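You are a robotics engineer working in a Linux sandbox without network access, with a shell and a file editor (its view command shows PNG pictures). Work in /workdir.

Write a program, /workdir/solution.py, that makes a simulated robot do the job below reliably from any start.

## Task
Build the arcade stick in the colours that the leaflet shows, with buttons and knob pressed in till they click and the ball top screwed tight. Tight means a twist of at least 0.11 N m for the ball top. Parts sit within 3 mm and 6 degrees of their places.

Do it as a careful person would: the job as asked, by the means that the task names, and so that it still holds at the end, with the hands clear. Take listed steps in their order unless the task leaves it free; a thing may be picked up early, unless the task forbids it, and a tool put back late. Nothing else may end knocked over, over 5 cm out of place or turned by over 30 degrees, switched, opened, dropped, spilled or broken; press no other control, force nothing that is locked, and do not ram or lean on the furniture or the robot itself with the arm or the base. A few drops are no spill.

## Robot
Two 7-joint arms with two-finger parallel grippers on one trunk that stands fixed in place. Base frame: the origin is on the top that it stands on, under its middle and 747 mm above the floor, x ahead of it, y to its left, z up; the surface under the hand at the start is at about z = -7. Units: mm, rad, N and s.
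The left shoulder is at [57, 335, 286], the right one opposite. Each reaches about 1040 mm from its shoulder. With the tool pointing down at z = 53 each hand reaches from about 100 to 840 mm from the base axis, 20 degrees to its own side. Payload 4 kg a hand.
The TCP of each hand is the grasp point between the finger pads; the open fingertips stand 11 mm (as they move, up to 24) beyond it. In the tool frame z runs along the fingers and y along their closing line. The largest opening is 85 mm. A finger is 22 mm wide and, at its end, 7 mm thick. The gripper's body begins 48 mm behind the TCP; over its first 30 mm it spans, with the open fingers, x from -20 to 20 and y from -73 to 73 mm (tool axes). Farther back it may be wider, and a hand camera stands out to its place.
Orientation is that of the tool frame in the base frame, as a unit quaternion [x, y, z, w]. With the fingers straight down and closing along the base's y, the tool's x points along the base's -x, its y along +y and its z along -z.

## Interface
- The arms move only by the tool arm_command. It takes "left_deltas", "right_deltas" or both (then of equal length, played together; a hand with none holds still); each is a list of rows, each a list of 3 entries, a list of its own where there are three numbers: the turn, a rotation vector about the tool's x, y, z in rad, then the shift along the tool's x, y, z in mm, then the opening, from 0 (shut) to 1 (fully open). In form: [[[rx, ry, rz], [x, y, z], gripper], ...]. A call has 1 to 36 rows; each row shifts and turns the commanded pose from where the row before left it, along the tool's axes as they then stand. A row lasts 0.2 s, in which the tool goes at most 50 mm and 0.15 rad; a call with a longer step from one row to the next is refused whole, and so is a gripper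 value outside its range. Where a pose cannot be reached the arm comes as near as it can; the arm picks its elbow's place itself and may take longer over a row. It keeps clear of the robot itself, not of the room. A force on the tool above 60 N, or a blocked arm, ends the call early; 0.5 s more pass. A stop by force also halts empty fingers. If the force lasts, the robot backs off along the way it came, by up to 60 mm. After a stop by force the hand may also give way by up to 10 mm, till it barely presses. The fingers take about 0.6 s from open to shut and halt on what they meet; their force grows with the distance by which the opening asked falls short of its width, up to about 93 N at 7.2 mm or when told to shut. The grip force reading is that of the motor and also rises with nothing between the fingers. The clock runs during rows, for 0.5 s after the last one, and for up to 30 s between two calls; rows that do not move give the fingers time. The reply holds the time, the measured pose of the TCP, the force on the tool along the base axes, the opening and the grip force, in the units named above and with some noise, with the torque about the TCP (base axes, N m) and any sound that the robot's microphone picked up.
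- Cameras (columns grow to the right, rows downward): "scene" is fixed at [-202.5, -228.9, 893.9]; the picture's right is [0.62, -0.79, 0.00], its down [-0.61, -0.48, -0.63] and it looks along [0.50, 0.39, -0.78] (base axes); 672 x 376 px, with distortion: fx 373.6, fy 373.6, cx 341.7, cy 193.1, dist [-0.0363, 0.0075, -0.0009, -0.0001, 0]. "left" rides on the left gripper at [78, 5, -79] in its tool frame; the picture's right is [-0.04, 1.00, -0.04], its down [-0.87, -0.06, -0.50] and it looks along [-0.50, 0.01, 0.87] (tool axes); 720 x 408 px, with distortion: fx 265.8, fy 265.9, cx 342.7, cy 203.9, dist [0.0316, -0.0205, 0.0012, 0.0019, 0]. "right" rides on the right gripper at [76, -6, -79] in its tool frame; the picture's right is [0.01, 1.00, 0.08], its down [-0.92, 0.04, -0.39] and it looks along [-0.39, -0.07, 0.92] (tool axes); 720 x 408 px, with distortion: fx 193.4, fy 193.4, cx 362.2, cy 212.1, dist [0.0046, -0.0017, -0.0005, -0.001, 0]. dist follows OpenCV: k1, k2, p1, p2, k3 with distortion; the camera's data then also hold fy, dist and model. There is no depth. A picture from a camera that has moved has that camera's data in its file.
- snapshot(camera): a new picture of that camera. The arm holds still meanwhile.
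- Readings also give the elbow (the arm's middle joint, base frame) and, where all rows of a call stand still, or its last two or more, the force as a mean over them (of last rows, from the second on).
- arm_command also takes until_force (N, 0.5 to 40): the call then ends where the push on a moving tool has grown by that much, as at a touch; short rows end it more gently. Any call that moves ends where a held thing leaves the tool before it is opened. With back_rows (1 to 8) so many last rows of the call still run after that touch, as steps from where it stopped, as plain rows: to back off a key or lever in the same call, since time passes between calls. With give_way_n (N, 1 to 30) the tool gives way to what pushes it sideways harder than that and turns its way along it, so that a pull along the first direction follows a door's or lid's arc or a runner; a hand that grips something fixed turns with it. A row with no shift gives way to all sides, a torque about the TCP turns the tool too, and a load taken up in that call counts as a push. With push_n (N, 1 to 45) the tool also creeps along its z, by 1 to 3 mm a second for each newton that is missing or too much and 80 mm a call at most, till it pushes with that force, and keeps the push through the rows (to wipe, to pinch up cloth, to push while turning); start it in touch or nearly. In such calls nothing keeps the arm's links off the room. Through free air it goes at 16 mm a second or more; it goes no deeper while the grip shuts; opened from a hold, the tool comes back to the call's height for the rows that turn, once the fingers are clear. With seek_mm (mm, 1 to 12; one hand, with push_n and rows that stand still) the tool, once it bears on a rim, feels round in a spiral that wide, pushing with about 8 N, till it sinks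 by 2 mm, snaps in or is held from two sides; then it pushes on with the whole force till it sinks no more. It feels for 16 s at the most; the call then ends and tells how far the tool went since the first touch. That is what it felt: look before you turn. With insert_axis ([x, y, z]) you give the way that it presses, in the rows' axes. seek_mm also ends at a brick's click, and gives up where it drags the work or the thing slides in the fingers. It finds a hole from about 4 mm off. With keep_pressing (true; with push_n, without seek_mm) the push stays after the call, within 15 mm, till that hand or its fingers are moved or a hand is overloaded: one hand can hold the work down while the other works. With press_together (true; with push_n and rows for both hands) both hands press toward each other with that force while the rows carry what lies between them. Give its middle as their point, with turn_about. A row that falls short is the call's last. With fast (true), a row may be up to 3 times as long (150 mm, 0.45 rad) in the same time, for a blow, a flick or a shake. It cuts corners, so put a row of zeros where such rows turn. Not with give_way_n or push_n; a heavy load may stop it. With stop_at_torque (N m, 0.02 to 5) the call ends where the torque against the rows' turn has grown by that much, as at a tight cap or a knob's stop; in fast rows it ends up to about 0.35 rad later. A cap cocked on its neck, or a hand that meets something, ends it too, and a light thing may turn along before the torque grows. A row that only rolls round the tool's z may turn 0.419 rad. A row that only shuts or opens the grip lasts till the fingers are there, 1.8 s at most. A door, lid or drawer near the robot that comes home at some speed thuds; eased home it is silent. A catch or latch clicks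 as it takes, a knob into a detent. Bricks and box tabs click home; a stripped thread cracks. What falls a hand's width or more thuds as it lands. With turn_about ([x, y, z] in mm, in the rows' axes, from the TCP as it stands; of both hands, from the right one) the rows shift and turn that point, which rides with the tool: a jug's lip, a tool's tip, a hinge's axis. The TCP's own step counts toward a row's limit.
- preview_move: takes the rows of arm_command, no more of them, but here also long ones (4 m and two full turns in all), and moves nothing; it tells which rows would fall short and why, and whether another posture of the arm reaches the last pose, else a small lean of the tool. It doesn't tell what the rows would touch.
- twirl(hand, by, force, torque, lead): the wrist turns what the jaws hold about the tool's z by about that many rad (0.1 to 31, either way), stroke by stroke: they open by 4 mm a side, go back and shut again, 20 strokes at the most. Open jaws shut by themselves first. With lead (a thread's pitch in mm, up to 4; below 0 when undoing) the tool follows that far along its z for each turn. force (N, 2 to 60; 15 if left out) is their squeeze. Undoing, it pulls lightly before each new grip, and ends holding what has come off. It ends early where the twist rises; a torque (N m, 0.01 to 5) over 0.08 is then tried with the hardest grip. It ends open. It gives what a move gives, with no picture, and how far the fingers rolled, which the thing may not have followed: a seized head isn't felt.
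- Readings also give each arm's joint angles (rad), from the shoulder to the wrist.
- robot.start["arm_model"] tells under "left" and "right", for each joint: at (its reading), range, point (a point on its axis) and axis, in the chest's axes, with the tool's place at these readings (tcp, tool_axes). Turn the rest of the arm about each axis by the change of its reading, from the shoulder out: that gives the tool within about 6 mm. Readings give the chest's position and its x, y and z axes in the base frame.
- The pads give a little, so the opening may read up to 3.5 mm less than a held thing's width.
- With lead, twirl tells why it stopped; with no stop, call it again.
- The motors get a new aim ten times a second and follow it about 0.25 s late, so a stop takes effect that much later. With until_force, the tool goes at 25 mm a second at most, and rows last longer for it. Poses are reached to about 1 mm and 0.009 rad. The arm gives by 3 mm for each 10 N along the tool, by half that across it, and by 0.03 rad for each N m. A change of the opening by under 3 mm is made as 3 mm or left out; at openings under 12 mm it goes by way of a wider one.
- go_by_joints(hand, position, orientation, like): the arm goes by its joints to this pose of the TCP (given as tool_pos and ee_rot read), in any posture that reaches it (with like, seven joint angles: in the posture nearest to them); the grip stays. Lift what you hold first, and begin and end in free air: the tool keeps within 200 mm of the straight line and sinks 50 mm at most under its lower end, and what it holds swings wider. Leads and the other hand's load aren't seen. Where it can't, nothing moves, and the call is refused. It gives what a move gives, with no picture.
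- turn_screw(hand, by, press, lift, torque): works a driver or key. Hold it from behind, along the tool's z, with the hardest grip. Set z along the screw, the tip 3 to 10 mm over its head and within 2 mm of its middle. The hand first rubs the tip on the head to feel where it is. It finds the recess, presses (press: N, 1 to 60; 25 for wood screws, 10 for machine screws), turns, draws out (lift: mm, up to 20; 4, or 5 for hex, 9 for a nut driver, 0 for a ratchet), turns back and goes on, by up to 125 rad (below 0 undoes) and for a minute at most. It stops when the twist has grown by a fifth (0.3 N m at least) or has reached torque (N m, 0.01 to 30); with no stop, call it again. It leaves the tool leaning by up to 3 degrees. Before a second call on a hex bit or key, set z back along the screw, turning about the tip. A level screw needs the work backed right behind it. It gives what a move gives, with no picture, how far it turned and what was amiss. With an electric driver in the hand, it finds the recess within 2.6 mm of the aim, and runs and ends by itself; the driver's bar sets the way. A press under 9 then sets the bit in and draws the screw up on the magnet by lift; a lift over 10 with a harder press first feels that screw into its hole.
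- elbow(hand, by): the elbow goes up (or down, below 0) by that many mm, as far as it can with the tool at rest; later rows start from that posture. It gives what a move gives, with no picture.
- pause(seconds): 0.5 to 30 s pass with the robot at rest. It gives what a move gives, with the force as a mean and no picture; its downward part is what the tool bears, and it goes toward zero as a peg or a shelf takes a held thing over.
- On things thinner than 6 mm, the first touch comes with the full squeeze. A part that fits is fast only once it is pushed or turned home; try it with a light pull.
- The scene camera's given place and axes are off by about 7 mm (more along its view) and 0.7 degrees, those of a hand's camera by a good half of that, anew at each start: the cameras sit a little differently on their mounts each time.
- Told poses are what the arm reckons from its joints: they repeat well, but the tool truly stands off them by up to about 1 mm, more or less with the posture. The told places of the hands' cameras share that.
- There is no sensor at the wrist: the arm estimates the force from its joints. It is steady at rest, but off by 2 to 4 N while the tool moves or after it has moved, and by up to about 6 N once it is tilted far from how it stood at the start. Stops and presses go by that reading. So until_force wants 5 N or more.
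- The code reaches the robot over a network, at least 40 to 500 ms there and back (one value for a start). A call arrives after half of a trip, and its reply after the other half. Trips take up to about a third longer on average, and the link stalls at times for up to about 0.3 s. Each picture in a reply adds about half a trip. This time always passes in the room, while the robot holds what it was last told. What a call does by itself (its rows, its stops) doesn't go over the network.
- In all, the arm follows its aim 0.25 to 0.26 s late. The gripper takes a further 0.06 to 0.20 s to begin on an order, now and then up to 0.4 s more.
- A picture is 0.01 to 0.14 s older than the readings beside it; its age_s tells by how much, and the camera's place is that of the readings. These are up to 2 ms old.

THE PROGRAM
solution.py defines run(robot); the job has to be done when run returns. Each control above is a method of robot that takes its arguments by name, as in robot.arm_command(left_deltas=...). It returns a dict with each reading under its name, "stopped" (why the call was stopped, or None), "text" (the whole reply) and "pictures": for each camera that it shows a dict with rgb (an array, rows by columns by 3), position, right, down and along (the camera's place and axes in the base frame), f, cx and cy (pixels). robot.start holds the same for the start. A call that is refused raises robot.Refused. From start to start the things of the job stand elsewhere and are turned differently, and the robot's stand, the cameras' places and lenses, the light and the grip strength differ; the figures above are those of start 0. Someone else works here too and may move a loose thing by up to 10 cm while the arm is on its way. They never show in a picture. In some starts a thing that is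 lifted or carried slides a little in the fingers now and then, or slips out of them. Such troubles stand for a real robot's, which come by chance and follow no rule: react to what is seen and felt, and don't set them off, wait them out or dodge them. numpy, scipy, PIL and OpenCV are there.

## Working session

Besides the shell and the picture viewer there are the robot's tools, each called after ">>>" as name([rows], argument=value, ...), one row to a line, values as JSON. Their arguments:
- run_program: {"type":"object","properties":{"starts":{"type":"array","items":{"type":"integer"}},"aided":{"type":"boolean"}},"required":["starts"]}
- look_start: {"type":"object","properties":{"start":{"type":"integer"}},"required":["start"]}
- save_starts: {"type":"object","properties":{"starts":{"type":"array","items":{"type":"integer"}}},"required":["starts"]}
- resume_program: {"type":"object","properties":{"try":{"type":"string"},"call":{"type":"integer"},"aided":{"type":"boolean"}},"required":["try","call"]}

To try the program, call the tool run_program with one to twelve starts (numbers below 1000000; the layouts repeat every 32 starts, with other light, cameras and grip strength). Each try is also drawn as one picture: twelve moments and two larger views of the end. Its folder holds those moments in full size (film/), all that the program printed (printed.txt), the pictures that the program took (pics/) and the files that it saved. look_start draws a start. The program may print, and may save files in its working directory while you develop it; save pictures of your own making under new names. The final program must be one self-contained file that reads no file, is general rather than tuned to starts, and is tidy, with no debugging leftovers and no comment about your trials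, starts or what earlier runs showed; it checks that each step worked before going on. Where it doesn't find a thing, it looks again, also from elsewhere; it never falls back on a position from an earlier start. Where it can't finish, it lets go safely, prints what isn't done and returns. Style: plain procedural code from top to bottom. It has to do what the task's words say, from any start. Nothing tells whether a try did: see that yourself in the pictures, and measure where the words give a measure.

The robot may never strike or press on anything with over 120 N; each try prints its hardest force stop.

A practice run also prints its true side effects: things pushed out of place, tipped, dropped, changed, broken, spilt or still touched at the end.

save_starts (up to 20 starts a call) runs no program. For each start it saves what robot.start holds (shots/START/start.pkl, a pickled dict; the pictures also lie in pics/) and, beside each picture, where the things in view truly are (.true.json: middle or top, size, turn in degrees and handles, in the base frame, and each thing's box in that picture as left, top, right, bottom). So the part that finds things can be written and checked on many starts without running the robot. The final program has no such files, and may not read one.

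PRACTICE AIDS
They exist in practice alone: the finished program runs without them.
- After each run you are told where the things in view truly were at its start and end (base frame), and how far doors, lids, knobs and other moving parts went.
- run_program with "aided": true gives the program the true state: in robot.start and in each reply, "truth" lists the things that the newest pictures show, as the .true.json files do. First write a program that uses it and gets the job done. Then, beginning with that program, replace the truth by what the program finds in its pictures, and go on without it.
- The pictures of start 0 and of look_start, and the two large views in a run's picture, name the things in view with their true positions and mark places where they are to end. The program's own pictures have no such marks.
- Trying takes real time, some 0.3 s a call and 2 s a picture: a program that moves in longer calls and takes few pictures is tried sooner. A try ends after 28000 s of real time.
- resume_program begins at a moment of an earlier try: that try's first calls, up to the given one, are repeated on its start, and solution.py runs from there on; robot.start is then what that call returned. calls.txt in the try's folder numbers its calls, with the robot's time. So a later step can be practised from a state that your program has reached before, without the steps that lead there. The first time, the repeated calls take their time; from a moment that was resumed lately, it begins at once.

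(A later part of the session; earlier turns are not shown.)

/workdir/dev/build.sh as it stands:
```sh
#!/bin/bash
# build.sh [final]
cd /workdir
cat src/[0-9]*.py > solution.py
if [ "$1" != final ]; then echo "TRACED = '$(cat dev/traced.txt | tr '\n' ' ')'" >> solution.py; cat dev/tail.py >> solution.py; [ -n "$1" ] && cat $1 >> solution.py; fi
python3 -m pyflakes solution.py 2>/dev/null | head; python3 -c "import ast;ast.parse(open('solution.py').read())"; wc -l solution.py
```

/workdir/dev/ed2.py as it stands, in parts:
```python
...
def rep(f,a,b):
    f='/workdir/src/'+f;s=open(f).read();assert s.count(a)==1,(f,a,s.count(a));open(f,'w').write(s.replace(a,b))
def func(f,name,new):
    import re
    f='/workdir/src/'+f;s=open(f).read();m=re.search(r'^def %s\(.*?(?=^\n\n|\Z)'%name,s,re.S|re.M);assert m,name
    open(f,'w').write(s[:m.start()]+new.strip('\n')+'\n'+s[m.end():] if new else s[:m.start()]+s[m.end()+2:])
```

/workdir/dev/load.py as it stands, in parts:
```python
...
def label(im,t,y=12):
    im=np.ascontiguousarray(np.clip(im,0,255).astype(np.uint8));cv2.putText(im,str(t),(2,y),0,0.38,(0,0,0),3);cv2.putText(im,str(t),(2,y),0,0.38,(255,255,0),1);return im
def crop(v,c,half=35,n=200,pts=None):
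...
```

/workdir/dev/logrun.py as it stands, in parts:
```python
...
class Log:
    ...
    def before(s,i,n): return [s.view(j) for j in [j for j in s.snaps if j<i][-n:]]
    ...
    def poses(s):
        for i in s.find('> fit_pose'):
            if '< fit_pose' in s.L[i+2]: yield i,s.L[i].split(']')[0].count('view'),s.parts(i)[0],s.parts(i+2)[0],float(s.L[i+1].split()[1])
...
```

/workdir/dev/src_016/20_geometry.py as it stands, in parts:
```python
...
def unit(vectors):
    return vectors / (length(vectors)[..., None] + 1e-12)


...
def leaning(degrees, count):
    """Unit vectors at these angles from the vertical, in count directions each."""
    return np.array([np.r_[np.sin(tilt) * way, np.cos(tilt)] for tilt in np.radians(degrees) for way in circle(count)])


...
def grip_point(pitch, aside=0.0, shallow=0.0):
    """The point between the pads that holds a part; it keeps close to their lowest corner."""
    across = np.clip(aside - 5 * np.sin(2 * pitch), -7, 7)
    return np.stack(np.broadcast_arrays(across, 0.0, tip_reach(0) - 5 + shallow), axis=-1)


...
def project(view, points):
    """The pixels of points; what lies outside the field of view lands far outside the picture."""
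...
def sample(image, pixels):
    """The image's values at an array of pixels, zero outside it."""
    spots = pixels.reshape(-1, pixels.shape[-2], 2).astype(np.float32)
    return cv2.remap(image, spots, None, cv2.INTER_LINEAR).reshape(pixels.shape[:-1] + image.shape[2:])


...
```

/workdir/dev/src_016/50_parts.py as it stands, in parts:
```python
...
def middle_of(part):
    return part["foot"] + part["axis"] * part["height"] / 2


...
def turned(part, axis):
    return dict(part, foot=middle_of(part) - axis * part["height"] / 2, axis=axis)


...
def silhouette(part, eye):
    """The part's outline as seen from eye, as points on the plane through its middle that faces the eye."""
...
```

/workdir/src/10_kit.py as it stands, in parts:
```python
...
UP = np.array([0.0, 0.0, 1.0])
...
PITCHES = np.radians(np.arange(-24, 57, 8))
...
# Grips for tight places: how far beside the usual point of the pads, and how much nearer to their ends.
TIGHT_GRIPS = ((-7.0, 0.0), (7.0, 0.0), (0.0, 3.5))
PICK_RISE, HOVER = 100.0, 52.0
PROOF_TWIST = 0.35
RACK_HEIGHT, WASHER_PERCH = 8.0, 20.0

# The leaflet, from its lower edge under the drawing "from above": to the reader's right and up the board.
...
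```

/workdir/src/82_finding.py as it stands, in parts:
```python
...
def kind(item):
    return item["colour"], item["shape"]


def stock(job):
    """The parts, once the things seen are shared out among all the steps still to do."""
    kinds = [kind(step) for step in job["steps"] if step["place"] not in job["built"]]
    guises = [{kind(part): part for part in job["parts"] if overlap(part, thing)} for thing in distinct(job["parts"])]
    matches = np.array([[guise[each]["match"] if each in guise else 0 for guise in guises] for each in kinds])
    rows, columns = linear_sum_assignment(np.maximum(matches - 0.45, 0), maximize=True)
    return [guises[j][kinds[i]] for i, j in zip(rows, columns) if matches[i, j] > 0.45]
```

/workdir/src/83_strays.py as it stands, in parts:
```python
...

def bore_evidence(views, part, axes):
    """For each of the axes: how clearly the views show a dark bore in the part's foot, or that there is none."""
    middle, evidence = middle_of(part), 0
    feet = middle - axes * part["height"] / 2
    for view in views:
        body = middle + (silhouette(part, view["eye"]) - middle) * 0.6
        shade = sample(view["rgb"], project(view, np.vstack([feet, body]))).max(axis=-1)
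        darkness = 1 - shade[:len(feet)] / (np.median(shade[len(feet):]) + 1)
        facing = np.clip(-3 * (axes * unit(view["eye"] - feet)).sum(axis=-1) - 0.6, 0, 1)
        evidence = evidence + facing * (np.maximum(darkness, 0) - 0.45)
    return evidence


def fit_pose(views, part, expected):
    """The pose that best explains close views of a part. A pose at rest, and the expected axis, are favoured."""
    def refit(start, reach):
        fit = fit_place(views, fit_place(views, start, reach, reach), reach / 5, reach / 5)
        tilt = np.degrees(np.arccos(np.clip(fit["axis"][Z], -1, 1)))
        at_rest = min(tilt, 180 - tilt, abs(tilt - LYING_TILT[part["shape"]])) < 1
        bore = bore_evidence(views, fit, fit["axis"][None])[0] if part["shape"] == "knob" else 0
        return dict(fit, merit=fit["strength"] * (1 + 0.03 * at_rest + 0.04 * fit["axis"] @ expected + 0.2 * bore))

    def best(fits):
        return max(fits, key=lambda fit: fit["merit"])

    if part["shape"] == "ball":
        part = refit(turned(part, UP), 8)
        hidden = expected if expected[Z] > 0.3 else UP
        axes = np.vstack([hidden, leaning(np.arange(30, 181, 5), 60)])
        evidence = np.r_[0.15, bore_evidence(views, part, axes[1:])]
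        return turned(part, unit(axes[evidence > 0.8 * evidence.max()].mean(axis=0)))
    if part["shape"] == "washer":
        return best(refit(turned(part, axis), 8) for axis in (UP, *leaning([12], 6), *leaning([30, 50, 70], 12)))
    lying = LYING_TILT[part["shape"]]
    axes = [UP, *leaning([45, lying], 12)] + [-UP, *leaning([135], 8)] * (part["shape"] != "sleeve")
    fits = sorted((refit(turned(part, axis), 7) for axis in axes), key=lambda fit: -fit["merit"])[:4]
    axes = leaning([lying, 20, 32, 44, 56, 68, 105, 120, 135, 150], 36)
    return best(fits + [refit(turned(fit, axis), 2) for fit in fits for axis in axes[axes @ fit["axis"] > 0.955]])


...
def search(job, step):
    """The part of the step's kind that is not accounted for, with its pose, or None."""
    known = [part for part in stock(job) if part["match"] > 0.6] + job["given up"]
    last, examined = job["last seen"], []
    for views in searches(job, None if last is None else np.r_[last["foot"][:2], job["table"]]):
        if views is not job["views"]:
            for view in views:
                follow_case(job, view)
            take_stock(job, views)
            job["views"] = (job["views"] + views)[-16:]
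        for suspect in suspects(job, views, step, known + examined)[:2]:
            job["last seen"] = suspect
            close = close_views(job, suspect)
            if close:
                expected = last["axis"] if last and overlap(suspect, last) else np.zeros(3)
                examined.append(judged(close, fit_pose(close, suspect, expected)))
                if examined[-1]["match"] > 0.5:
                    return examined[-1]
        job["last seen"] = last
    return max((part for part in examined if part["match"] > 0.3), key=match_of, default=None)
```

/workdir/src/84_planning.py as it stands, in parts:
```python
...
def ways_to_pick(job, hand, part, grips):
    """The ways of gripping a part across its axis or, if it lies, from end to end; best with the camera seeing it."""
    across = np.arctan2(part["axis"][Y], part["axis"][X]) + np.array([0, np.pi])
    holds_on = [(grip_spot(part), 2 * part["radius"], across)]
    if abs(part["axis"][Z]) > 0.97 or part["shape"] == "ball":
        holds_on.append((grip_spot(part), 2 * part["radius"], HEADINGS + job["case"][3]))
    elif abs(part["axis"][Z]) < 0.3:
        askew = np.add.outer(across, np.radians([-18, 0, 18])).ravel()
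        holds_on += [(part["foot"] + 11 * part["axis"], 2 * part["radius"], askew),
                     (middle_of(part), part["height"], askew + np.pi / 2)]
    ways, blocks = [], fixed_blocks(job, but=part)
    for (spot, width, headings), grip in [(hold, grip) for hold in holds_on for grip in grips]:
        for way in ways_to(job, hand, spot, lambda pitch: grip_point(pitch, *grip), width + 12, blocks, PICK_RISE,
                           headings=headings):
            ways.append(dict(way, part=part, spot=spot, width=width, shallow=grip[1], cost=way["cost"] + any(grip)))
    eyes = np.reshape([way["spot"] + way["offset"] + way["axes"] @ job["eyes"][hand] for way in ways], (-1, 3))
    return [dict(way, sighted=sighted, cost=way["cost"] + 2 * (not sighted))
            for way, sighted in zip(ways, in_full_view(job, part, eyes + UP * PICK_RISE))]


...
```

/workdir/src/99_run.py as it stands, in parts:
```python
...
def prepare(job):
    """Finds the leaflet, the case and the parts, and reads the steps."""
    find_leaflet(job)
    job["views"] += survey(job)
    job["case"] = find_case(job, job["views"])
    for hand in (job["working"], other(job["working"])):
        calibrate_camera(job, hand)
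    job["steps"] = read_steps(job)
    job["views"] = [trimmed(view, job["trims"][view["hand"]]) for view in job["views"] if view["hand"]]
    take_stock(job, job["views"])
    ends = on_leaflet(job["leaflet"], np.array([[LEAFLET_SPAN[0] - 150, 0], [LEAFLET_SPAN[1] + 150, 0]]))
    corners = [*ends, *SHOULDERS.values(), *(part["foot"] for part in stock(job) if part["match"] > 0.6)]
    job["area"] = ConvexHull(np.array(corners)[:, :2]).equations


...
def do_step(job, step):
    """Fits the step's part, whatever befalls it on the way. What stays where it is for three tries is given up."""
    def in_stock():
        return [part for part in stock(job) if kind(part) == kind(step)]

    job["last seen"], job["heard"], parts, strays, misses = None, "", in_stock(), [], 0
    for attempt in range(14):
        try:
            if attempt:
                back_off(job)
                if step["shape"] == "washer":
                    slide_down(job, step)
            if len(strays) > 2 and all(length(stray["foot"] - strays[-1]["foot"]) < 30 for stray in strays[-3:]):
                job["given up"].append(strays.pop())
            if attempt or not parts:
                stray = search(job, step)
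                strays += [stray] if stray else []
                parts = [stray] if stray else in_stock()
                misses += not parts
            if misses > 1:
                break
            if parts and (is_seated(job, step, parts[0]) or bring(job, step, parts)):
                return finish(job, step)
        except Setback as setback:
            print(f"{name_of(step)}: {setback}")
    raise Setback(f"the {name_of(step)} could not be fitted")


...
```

View /workdir/runs/020_start45/film.png

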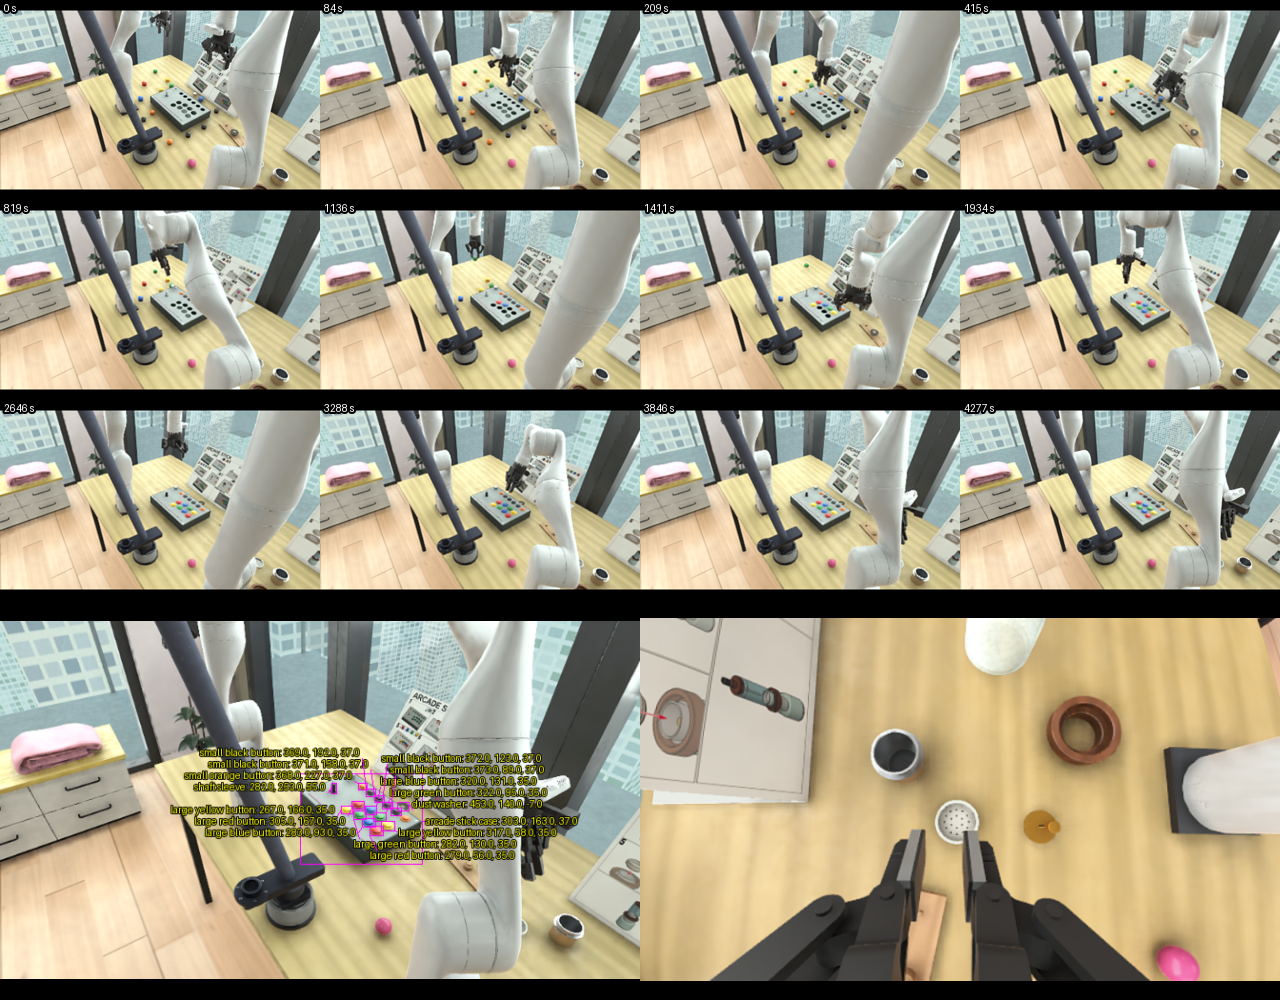

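```bash
cd /workdir && cp -r src dev/src_020 && cat dev/ed2.py && cat > /tmp/e.py <<'E'
exec(open('dev/ed2.py').read())
rep('20_geometry.py','across = np.clip(aside - 5 * np.sin(2 * pitch), -7, 7)','across = np.clip(aside - 5 * np.sin(2 * pitch), -7 - shallow, 7 + shallow)')
rep('10_kit.py','''TIGHT_GRIPS = ((-7.0, 0.0), (7.0, 0.0), (0.0, 3.5))
''','''TIGHT_GRIPS = ((-7.0, 0.0), (7.0, 0.0), (0.0, 3.5))
CORNER_GRIP = (-7.0, 3.5)
''')
rep('84_planning.py','''    """The ways of gripping a part across its axis or, if it lies, from end to end; best with the camera seeing it."""
''','''    """The ways of gripping a part across its axis or, if it lies, from end to end; best with the camera seeing it.

    A stray washer is too thin for the ends of the pads: it takes the corners of slanting fingers.
    """
    flat = part["shape"] == "washer" and np.isfinite(part["floor"])
    grips, pitches = ([CORNER_GRIP], PITCHES[PITCHES > 0.4]) if flat else (grips, PITCHES)
''')
rep('84_planning.py','''PICK_RISE,
                           headings=headings):''','''PICK_RISE,
                           pitches, headings):''')
func('83_strays.py','bore_evidence','''def facing(view, feet, axes):
    """How well the view shows the underside of each foot, from 0 to 1."""
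    return np.clip(-3 * (axes * unit(view["eye"] - feet)).sum(axis=-1), 0, 1)


def bore_evidence(views, knob):
    """How clearly the views show a dark bore in the knob's foot; below 0 if they show that there is none."""
    middle, evidence = middle_of(knob), 0
    for view in views:
        body = middle + (silhouette(knob, view["eye"]) - middle) * 0.6
        shade = sample(view["rgb"], project(view, np.vstack([knob["foot"], body]))).max(axis=-1)
        darkness = max(1 - shade[0] / (np.median(shade[1:]) + 1), 0)
        evidence += np.clip(-3 * knob["axis"] @ unit(view["eye"] - knob["foot"]) - 0.6, 0, 1) * (darkness - 0.45)
    return evidence


def ball_axis(views, ball):
    """The axis of the ball, whose bore shows as a dark spot unless it stands on it."""
    axes, evidence = leaning(np.arange(45, 181, 3), 120), 0
    feet = middle_of(ball) - axes * ball["height"] / 2
    for view in views:
        shade = view["rgb"].max(axis=-1) + 1
        darkness = 1 - shade / cv2.morphologyEx(shade, cv2.MORPH_CLOSE, np.ones((15, 15)))
        facing = np.clip(-3 * (axes * unit(view["eye"] - feet)).sum(axis=-1), 0, 1)
        evidence = evidence + (facing * sample(darkness, project(view, feet))) ** 2
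    return axes[evidence.argmax()] if evidence.max() > 0.1 else UP
''')
s=open('src/83_strays.py').read(); a=s.index('def facing'); b=s.index('def bore_evidence'); open('src/83_strays.py','w').write(s[:a]+s[b:])
rep('83_strays.py','bore_evidence(views, fit, fit["axis"][None])[0]','bore_evidence(views, fit)')
rep('83_strays.py','''        hidden = expected if expected[Z] > 0.3 else UP
        axes = np.vstack([hidden, leaning(np.arange(30, 181, 5), 60)])
        evidence = np.r_[0.15, bore_evidence(views, part, axes[1:])]
        return turned(part, unit(axes[evidence > 0.8 * evidence.max()].mean(axis=0)))
''','''        return turned(part, ball_axis(views, part))
''')
rep('83_strays.py','known = [part for part in stock(job) if part["match"] > 0.6] + job["given up"]','known = stock(job, SURE_MATCH) + job["given up"]')
rep('82_finding.py','def stock(job):','def stock(job, least=0.45):')
rep('82_finding.py','"""The parts, once the things seen are shared out among all the steps still to do."""','"""The parts that match at least so well, once the things seen are shared out among the steps still to do."""')
rep('82_finding.py','if matches[i, j] > 0.45]','if matches[i, j] > least]')
rep('99_run.py','for part in stock(job) if part["match"] > 0.6)','for part in stock(job, SURE_MATCH))')
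rep('99_run.py','''    def in_stock():
        return [part for part in stock(job) if kind(part) == kind(step)]
''','''    def suitable(parts):
        return [part for part in parts if kind(part) == kind(step)]
''')
rep('99_run.py','None, "", in_stock(), [], 0','None, "", suitable(stock(job)), [], 0')
rep('99_run.py','if stray else in_stock()','if stray else suitable(stock(job, SURE_MATCH))')
rep('99_run.py','range(14)','range(18)')
rep('10_kit.py','''PROOF_TWIST = 0.35
''','''PROOF_TWIST = 0.35
SURE_MATCH = 0.6
''')
E
python3 /tmp/e.py; dev/build.sh; sed -n '838,852p;1130,1245p' runs/020_start46/log.txt | grep -v "snap\|follow_case\|suspects\|take_stock\|close_views\|JUDGED\|back_off" | cut -c1-200 | head -70
```

```text
import os;os.chdir('/workdir')
def rep(f,a,b):
    f='/workdir/src/'+f;s=open(f).read();assert s.count(a)==1,(f,a,s.count(a));open(f,'w').write(s.replace(a,b))
def func(f,name,new):
    import re
    f='/workdir/src/'+f;s=open(f).read();m=re.search(r'^def %s\(.*?(?=^\n\n|\Z)'%name,s,re.S|re.M);assert m,name
    open(f,'w').write(s[:m.start()]+new.strip('\n')+'\n'+s[m.end():] if new else s[:m.start()]+s[m.end()+2:])
1781 solution.py
    > fit_pose [view, view, view, view] <green large [ 41.07 377.48 12.63] 0.49 tilt 90 az 90> [0. 0. 0.]
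    < fit_pose <green large [ 41.07 402.96 12.58] 0.76 tilt 84 az -90>
  < search <green large [ 41.07 402.96 12.58] 0.64 tilt 84 az -90>
  > bring {place=8 colour=green shape=large} [<green large [ 41.07 402.96 12.58] 0.64 tilt 84 az -90>]
    #486 go_by l  [41.0, 403.0, 129.6] F [-0.4, 1.9, -2.1] w 85.3 T 0.12 t 1376.2  
    > pick {hand=left cost=7.51 pitch=0.84 heading=-1.57 part=<green large [ 41.07 402.96 12.58] 0.64 tilt 84 az -90> width=32.59 shallow=0.00 sighted=True}
      #488 arm_c l  [40.5, 404.8, 59.9] F [1.6, 8.9, 4.1] w 46.4 T 0.27 t 1378.0  
      #489 arm_c l {until_force=8} [42.9, 401.4, 38.4] F [1.8, 4.4, 4.3] w 46.4 T -0.07 t 1380.0  stopped in row 1 (left hand): the arm was blocked (hand on the robot's body)
      !! pick Setback('the fingers met something beside the part')
    !! bring Setback('the fingers met something beside the part')
    #490 arm_c l  [43.0, 402.7, 39.4] F [-0.9, 4.3, 0.9] w 59.7 T 0.02 t 1382.0  
      > insert right {place=9 colour=blue shape=large}
        #634 arm_c r {until_force=8} [117.2, -10.9, 91.0] F [-1.1, -1.5, 1.6] w 32.7 T 0.02 t 1741.5  
        #635 arm_c r {until_force=7} [117.5, -11.0, 75.5] F [-0.2, -1.7, 0.9] w 32.7 T -0.09 t 1745.1  
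      < insert True
      #636 arm_c r  [117.5, -11.0, 75.7] F [-0.3, -1.9, 1.1] w 40.5 T -0.08 t 1746.3  
      #637 arm_c r  [117.2, -11.0, 131.2] F [0.1, -1.2, 0.2] w 40.5 T 0.07 t 1747.7  
  < bring True
  > press_home {place=9 colour=blue shape=large}
    #638 go_by r  [118.0, -10.0, 127.4] F [-0.3, -2.8, 0.4] w 40.5 T -0.07 t 1749.1  
    #640 arm_c r  [118.0, -10.6, 95.8] F [-1.7, -1.0, 0.4] w 0.0 T -0.09 t 1751.4  
    #642 arm_c r  [118.6, -9.1, 99.6] F [-0.2, -0.4, -0.9] w 0.0 T 0.08 t 1756.4  
    #643 arm_c r  [118.5, -10.1, 140.2] F [-0.2, -0.8, -0.1] w 85.3 T 0.04 t 1757.7  
> do_step {place=10 colour=blue shape=large}
  > bring {place=10 colour=blue shape=large} [<blue large [ 86.68 238.45 -1.67] 0.89>]
    #644 go_by r  [105.3, 108.2, 184.0] F [-0.9, -2.0, 0.8] w 85.3 T -0.01 t 1760.3  
    #645 go_by r  [87.2, 236.1, 137.2] F [-0.2, -2.4, 0.7] w 85.3 T -0.22 t 1762.3  
    > pick {hand=right cost=2.02 pitch=-0.28 heading=5.04 part=<blue large [ 86.68 238.45 -1.67] 0.89> width=32.59 shallow=0.00 sighted=True}
      #647 arm_c r  [85.9, 234.9, 67.9] F [-1.4, -1.1, 1.2] w 45.1 T -0.13 t 1764.0  
      #648 arm_c r {until_force=8} [86.1, 234.8, 37.6] F [-2.0, -1.6, 1.3] w 45.1 T -0.09 t 1766.0  
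      #649 arm_c r  [86.1, 234.9, 37.7] F [-2.2, -1.6, 1.4] w 32.7 T -0.1 t 1767.4  
      #650 arm_c r  [85.9, 235.3, 137.6] F [-1.2, -0.8, 1.2] w 32.7 T -0.11 t 1769.2  
    > put_in right {place=10 colour=blue shape=large} -0.28
      #651 go_by r  [235.0, 11.9, 139.4] F [-0.7, -1.0, 1.2] w 32.7 T 0.01 t 1772.3  
      > insert right {place=10 colour=blue shape=large}
        #653 arm_c r {until_force=8} [234.7, 10.8, 92.5] F [-0.6, -0.8, 1.1] w 32.7 T -0.06 t 1775.5  
        #654 arm_c r {until_force=7} [234.6, 11.7, 75.2] F [-0.8, 0.0, 1.4] w 32.7 T -0.06 t 1779.3  
      < insert True
      #655 arm_c r  [234.6, 11.7, 75.2] F [-1.0, -0.5, 1.6] w 40.5 T -0.05 t 1781.1  
      #656 arm_c r  [235.0, 11.0, 130.2] F [-0.5, 0.1, -0.2] w 40.5 T -0.15 t 1782.5  
  < bring True
  > press_home {place=10 colour=blue shape=large}
    #657 go_by r  [234.3, 14.6, 127.5] F [0.1, -1.1, 1.4] w 40.5 T 0.22 t 1786.2  
    #659 arm_c r  [235.1, 13.5, 95.6] F [0.0, -0.8, 0.9] w 0.0 T 0.06 t 1788.6  
    #661 arm_c r  [234.8, 14.4, 99.1] F [-0.6, 0.1, -0.6] w 0.0 T -0.16 t 1793.8  
    #662 arm_c r  [234.5, 14.9, 139.0] F [-0.4, 0.8, -1.5] w 85.6 T -0.06 t 1795.1  
> do_step {place=11 colour=green shape=large}
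  > bring {place=11 colour=green shape=large} [<green large [ 39.01 389.52 -1.67] 0.57>]
    > park right
      #663 go_by r  [435.8, -251.6, 210.6] F [-0.6, 0.1, 0.3] w 85.3 T 0.02 t 1798.8  
      #664 go_by r  [343.7, -560.8, 283.9] F [-0.5, -1.3, 1.1] w 85.3 T -0.02 t 1802.1  
      #665 go_by r  [59.4, -663.1, 356.9] F [0.0, -1.5, -1.0] w 85.3 T -0.01 t 1805.2  
    #666 go_by l  [35.4, 399.2, 135.0] F [0.6, 3.2, -0.1] w 85.3 T -0.16 t 1813.1  
    > pick {hand=left cost=10.54 pitch=0.84 heading=5.05 part=<green large [ 39.01 389.52 -1.67] 0.57> width=32.59 shallow=0.00 sighted=True}
      #668 arm_c l  [32.6, 398.3, 64.7] F [0.7, 1.0, -0.2] w 45.1 T -0.12 t 1814.9  
      #669 arm_c l {until_force=8} [32.7, 399.4, 35.0] F [0.8, 1.8, 0.9] w 45.1 T -0.1 t 1816.9  
      #670 arm_c l  [33.1, 399.7, 35.7] F [1.4, 1.3, 1.1] w 32.4 T -0.14 t 1818.3  
      #671 arm_c l  [33.1, 399.7, 35.7] F [1.5, 1.6, 1.0] w 32.4 T -0.16 t 1819.3  
    > put_in left {place=11 colour=green shape=large} 0.84
   !refused go_by_joints it found no way there; nothing moved
   !refused go_by_joints it found no way there; nothing moved
   !refused go_by_joints it found no way there; nothing moved
   !refused go_by_joints it found no way there; nothing moved
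      !! put_in Setback('no arm can get there')
    !! bring Setback('no arm can get there')
    #672 arm_c l  [33.1, 399.5, 35.8] F [1.0, 1.2, 1.3] w 32.4 T -0.16 t 1825.6  
    > set_down left
      #673 go_by l  [107.5, 467.1, 55.9] F [-1.2, 0.6, -0.8] w 32.1 T 0.26 t 1831.2  
      #674 go_by l  [175.9, 467.3, 67.9] F [-0.8, -2.0, -1.2] w 24.8 T -0.03 t 1833.5  stopped (left hand): the held thing left the tool
      !! set_down Setback('the left arm stopped on its way: stopped (left hand): the held thing left the tool; the commanded pose is now the measured one')
```

```bash
cd /workdir && cat > /tmp/v.py <<'E'
exec(open('dev/load.py').read()); exec(open('dev/logrun.py').read())
rows=[]
for d,lo,hi in (('020_start46',830,845),('020_start48',1340,1465),('020_start48',2100,2190),('020_start43',1280,1360),('020_start42',1600,1610)):
    g=Log(d)
    for i,n,sus,fit,j in g.poses():
        if lo<=i<=hi and j>0.35:
            V=g.before(i,n);ims=[crop(v,middle_of(fit),55,160,silhouette(fit,v['eye'])) for v in V]+[np.zeros((160,160,3),np.uint8)]*(4-n)
            rows.append(label(np.hstack(ims),f'{d[-2:]} {i} j{j}'))
while len(rows)%2: rows.append(rows[0]*0)
cv2.imwrite('dev/a.png',np.hstack([np.vstack(rows[:len(rows)//2]),np.vstack(rows[len(rows)//2:])])[:,:,::-1])
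E
python3 /tmp/v.py
```

```text
(no output)
```

View /workdir/dev/a.png

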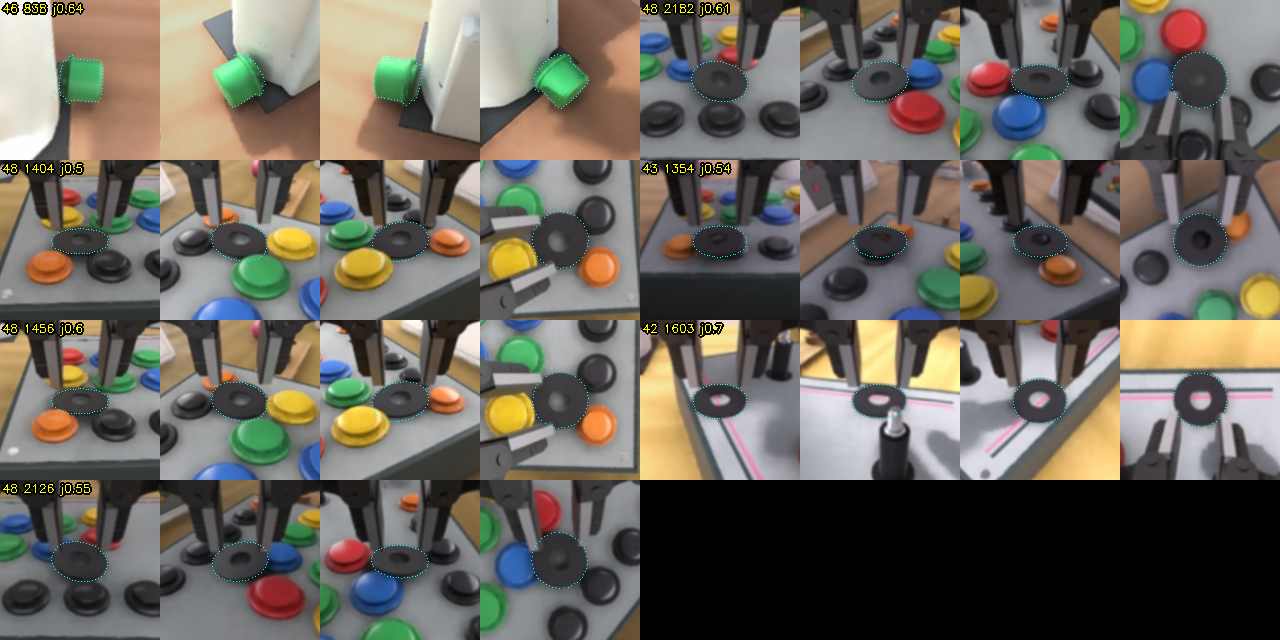

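```bash
cd /workdir && (echo "DROP_AT=('washer','ball')"; cat dev/exp_drop.py) > /tmp/d.py && dev/build.sh /tmp/d.py
```

```text
1801 solution.py
```

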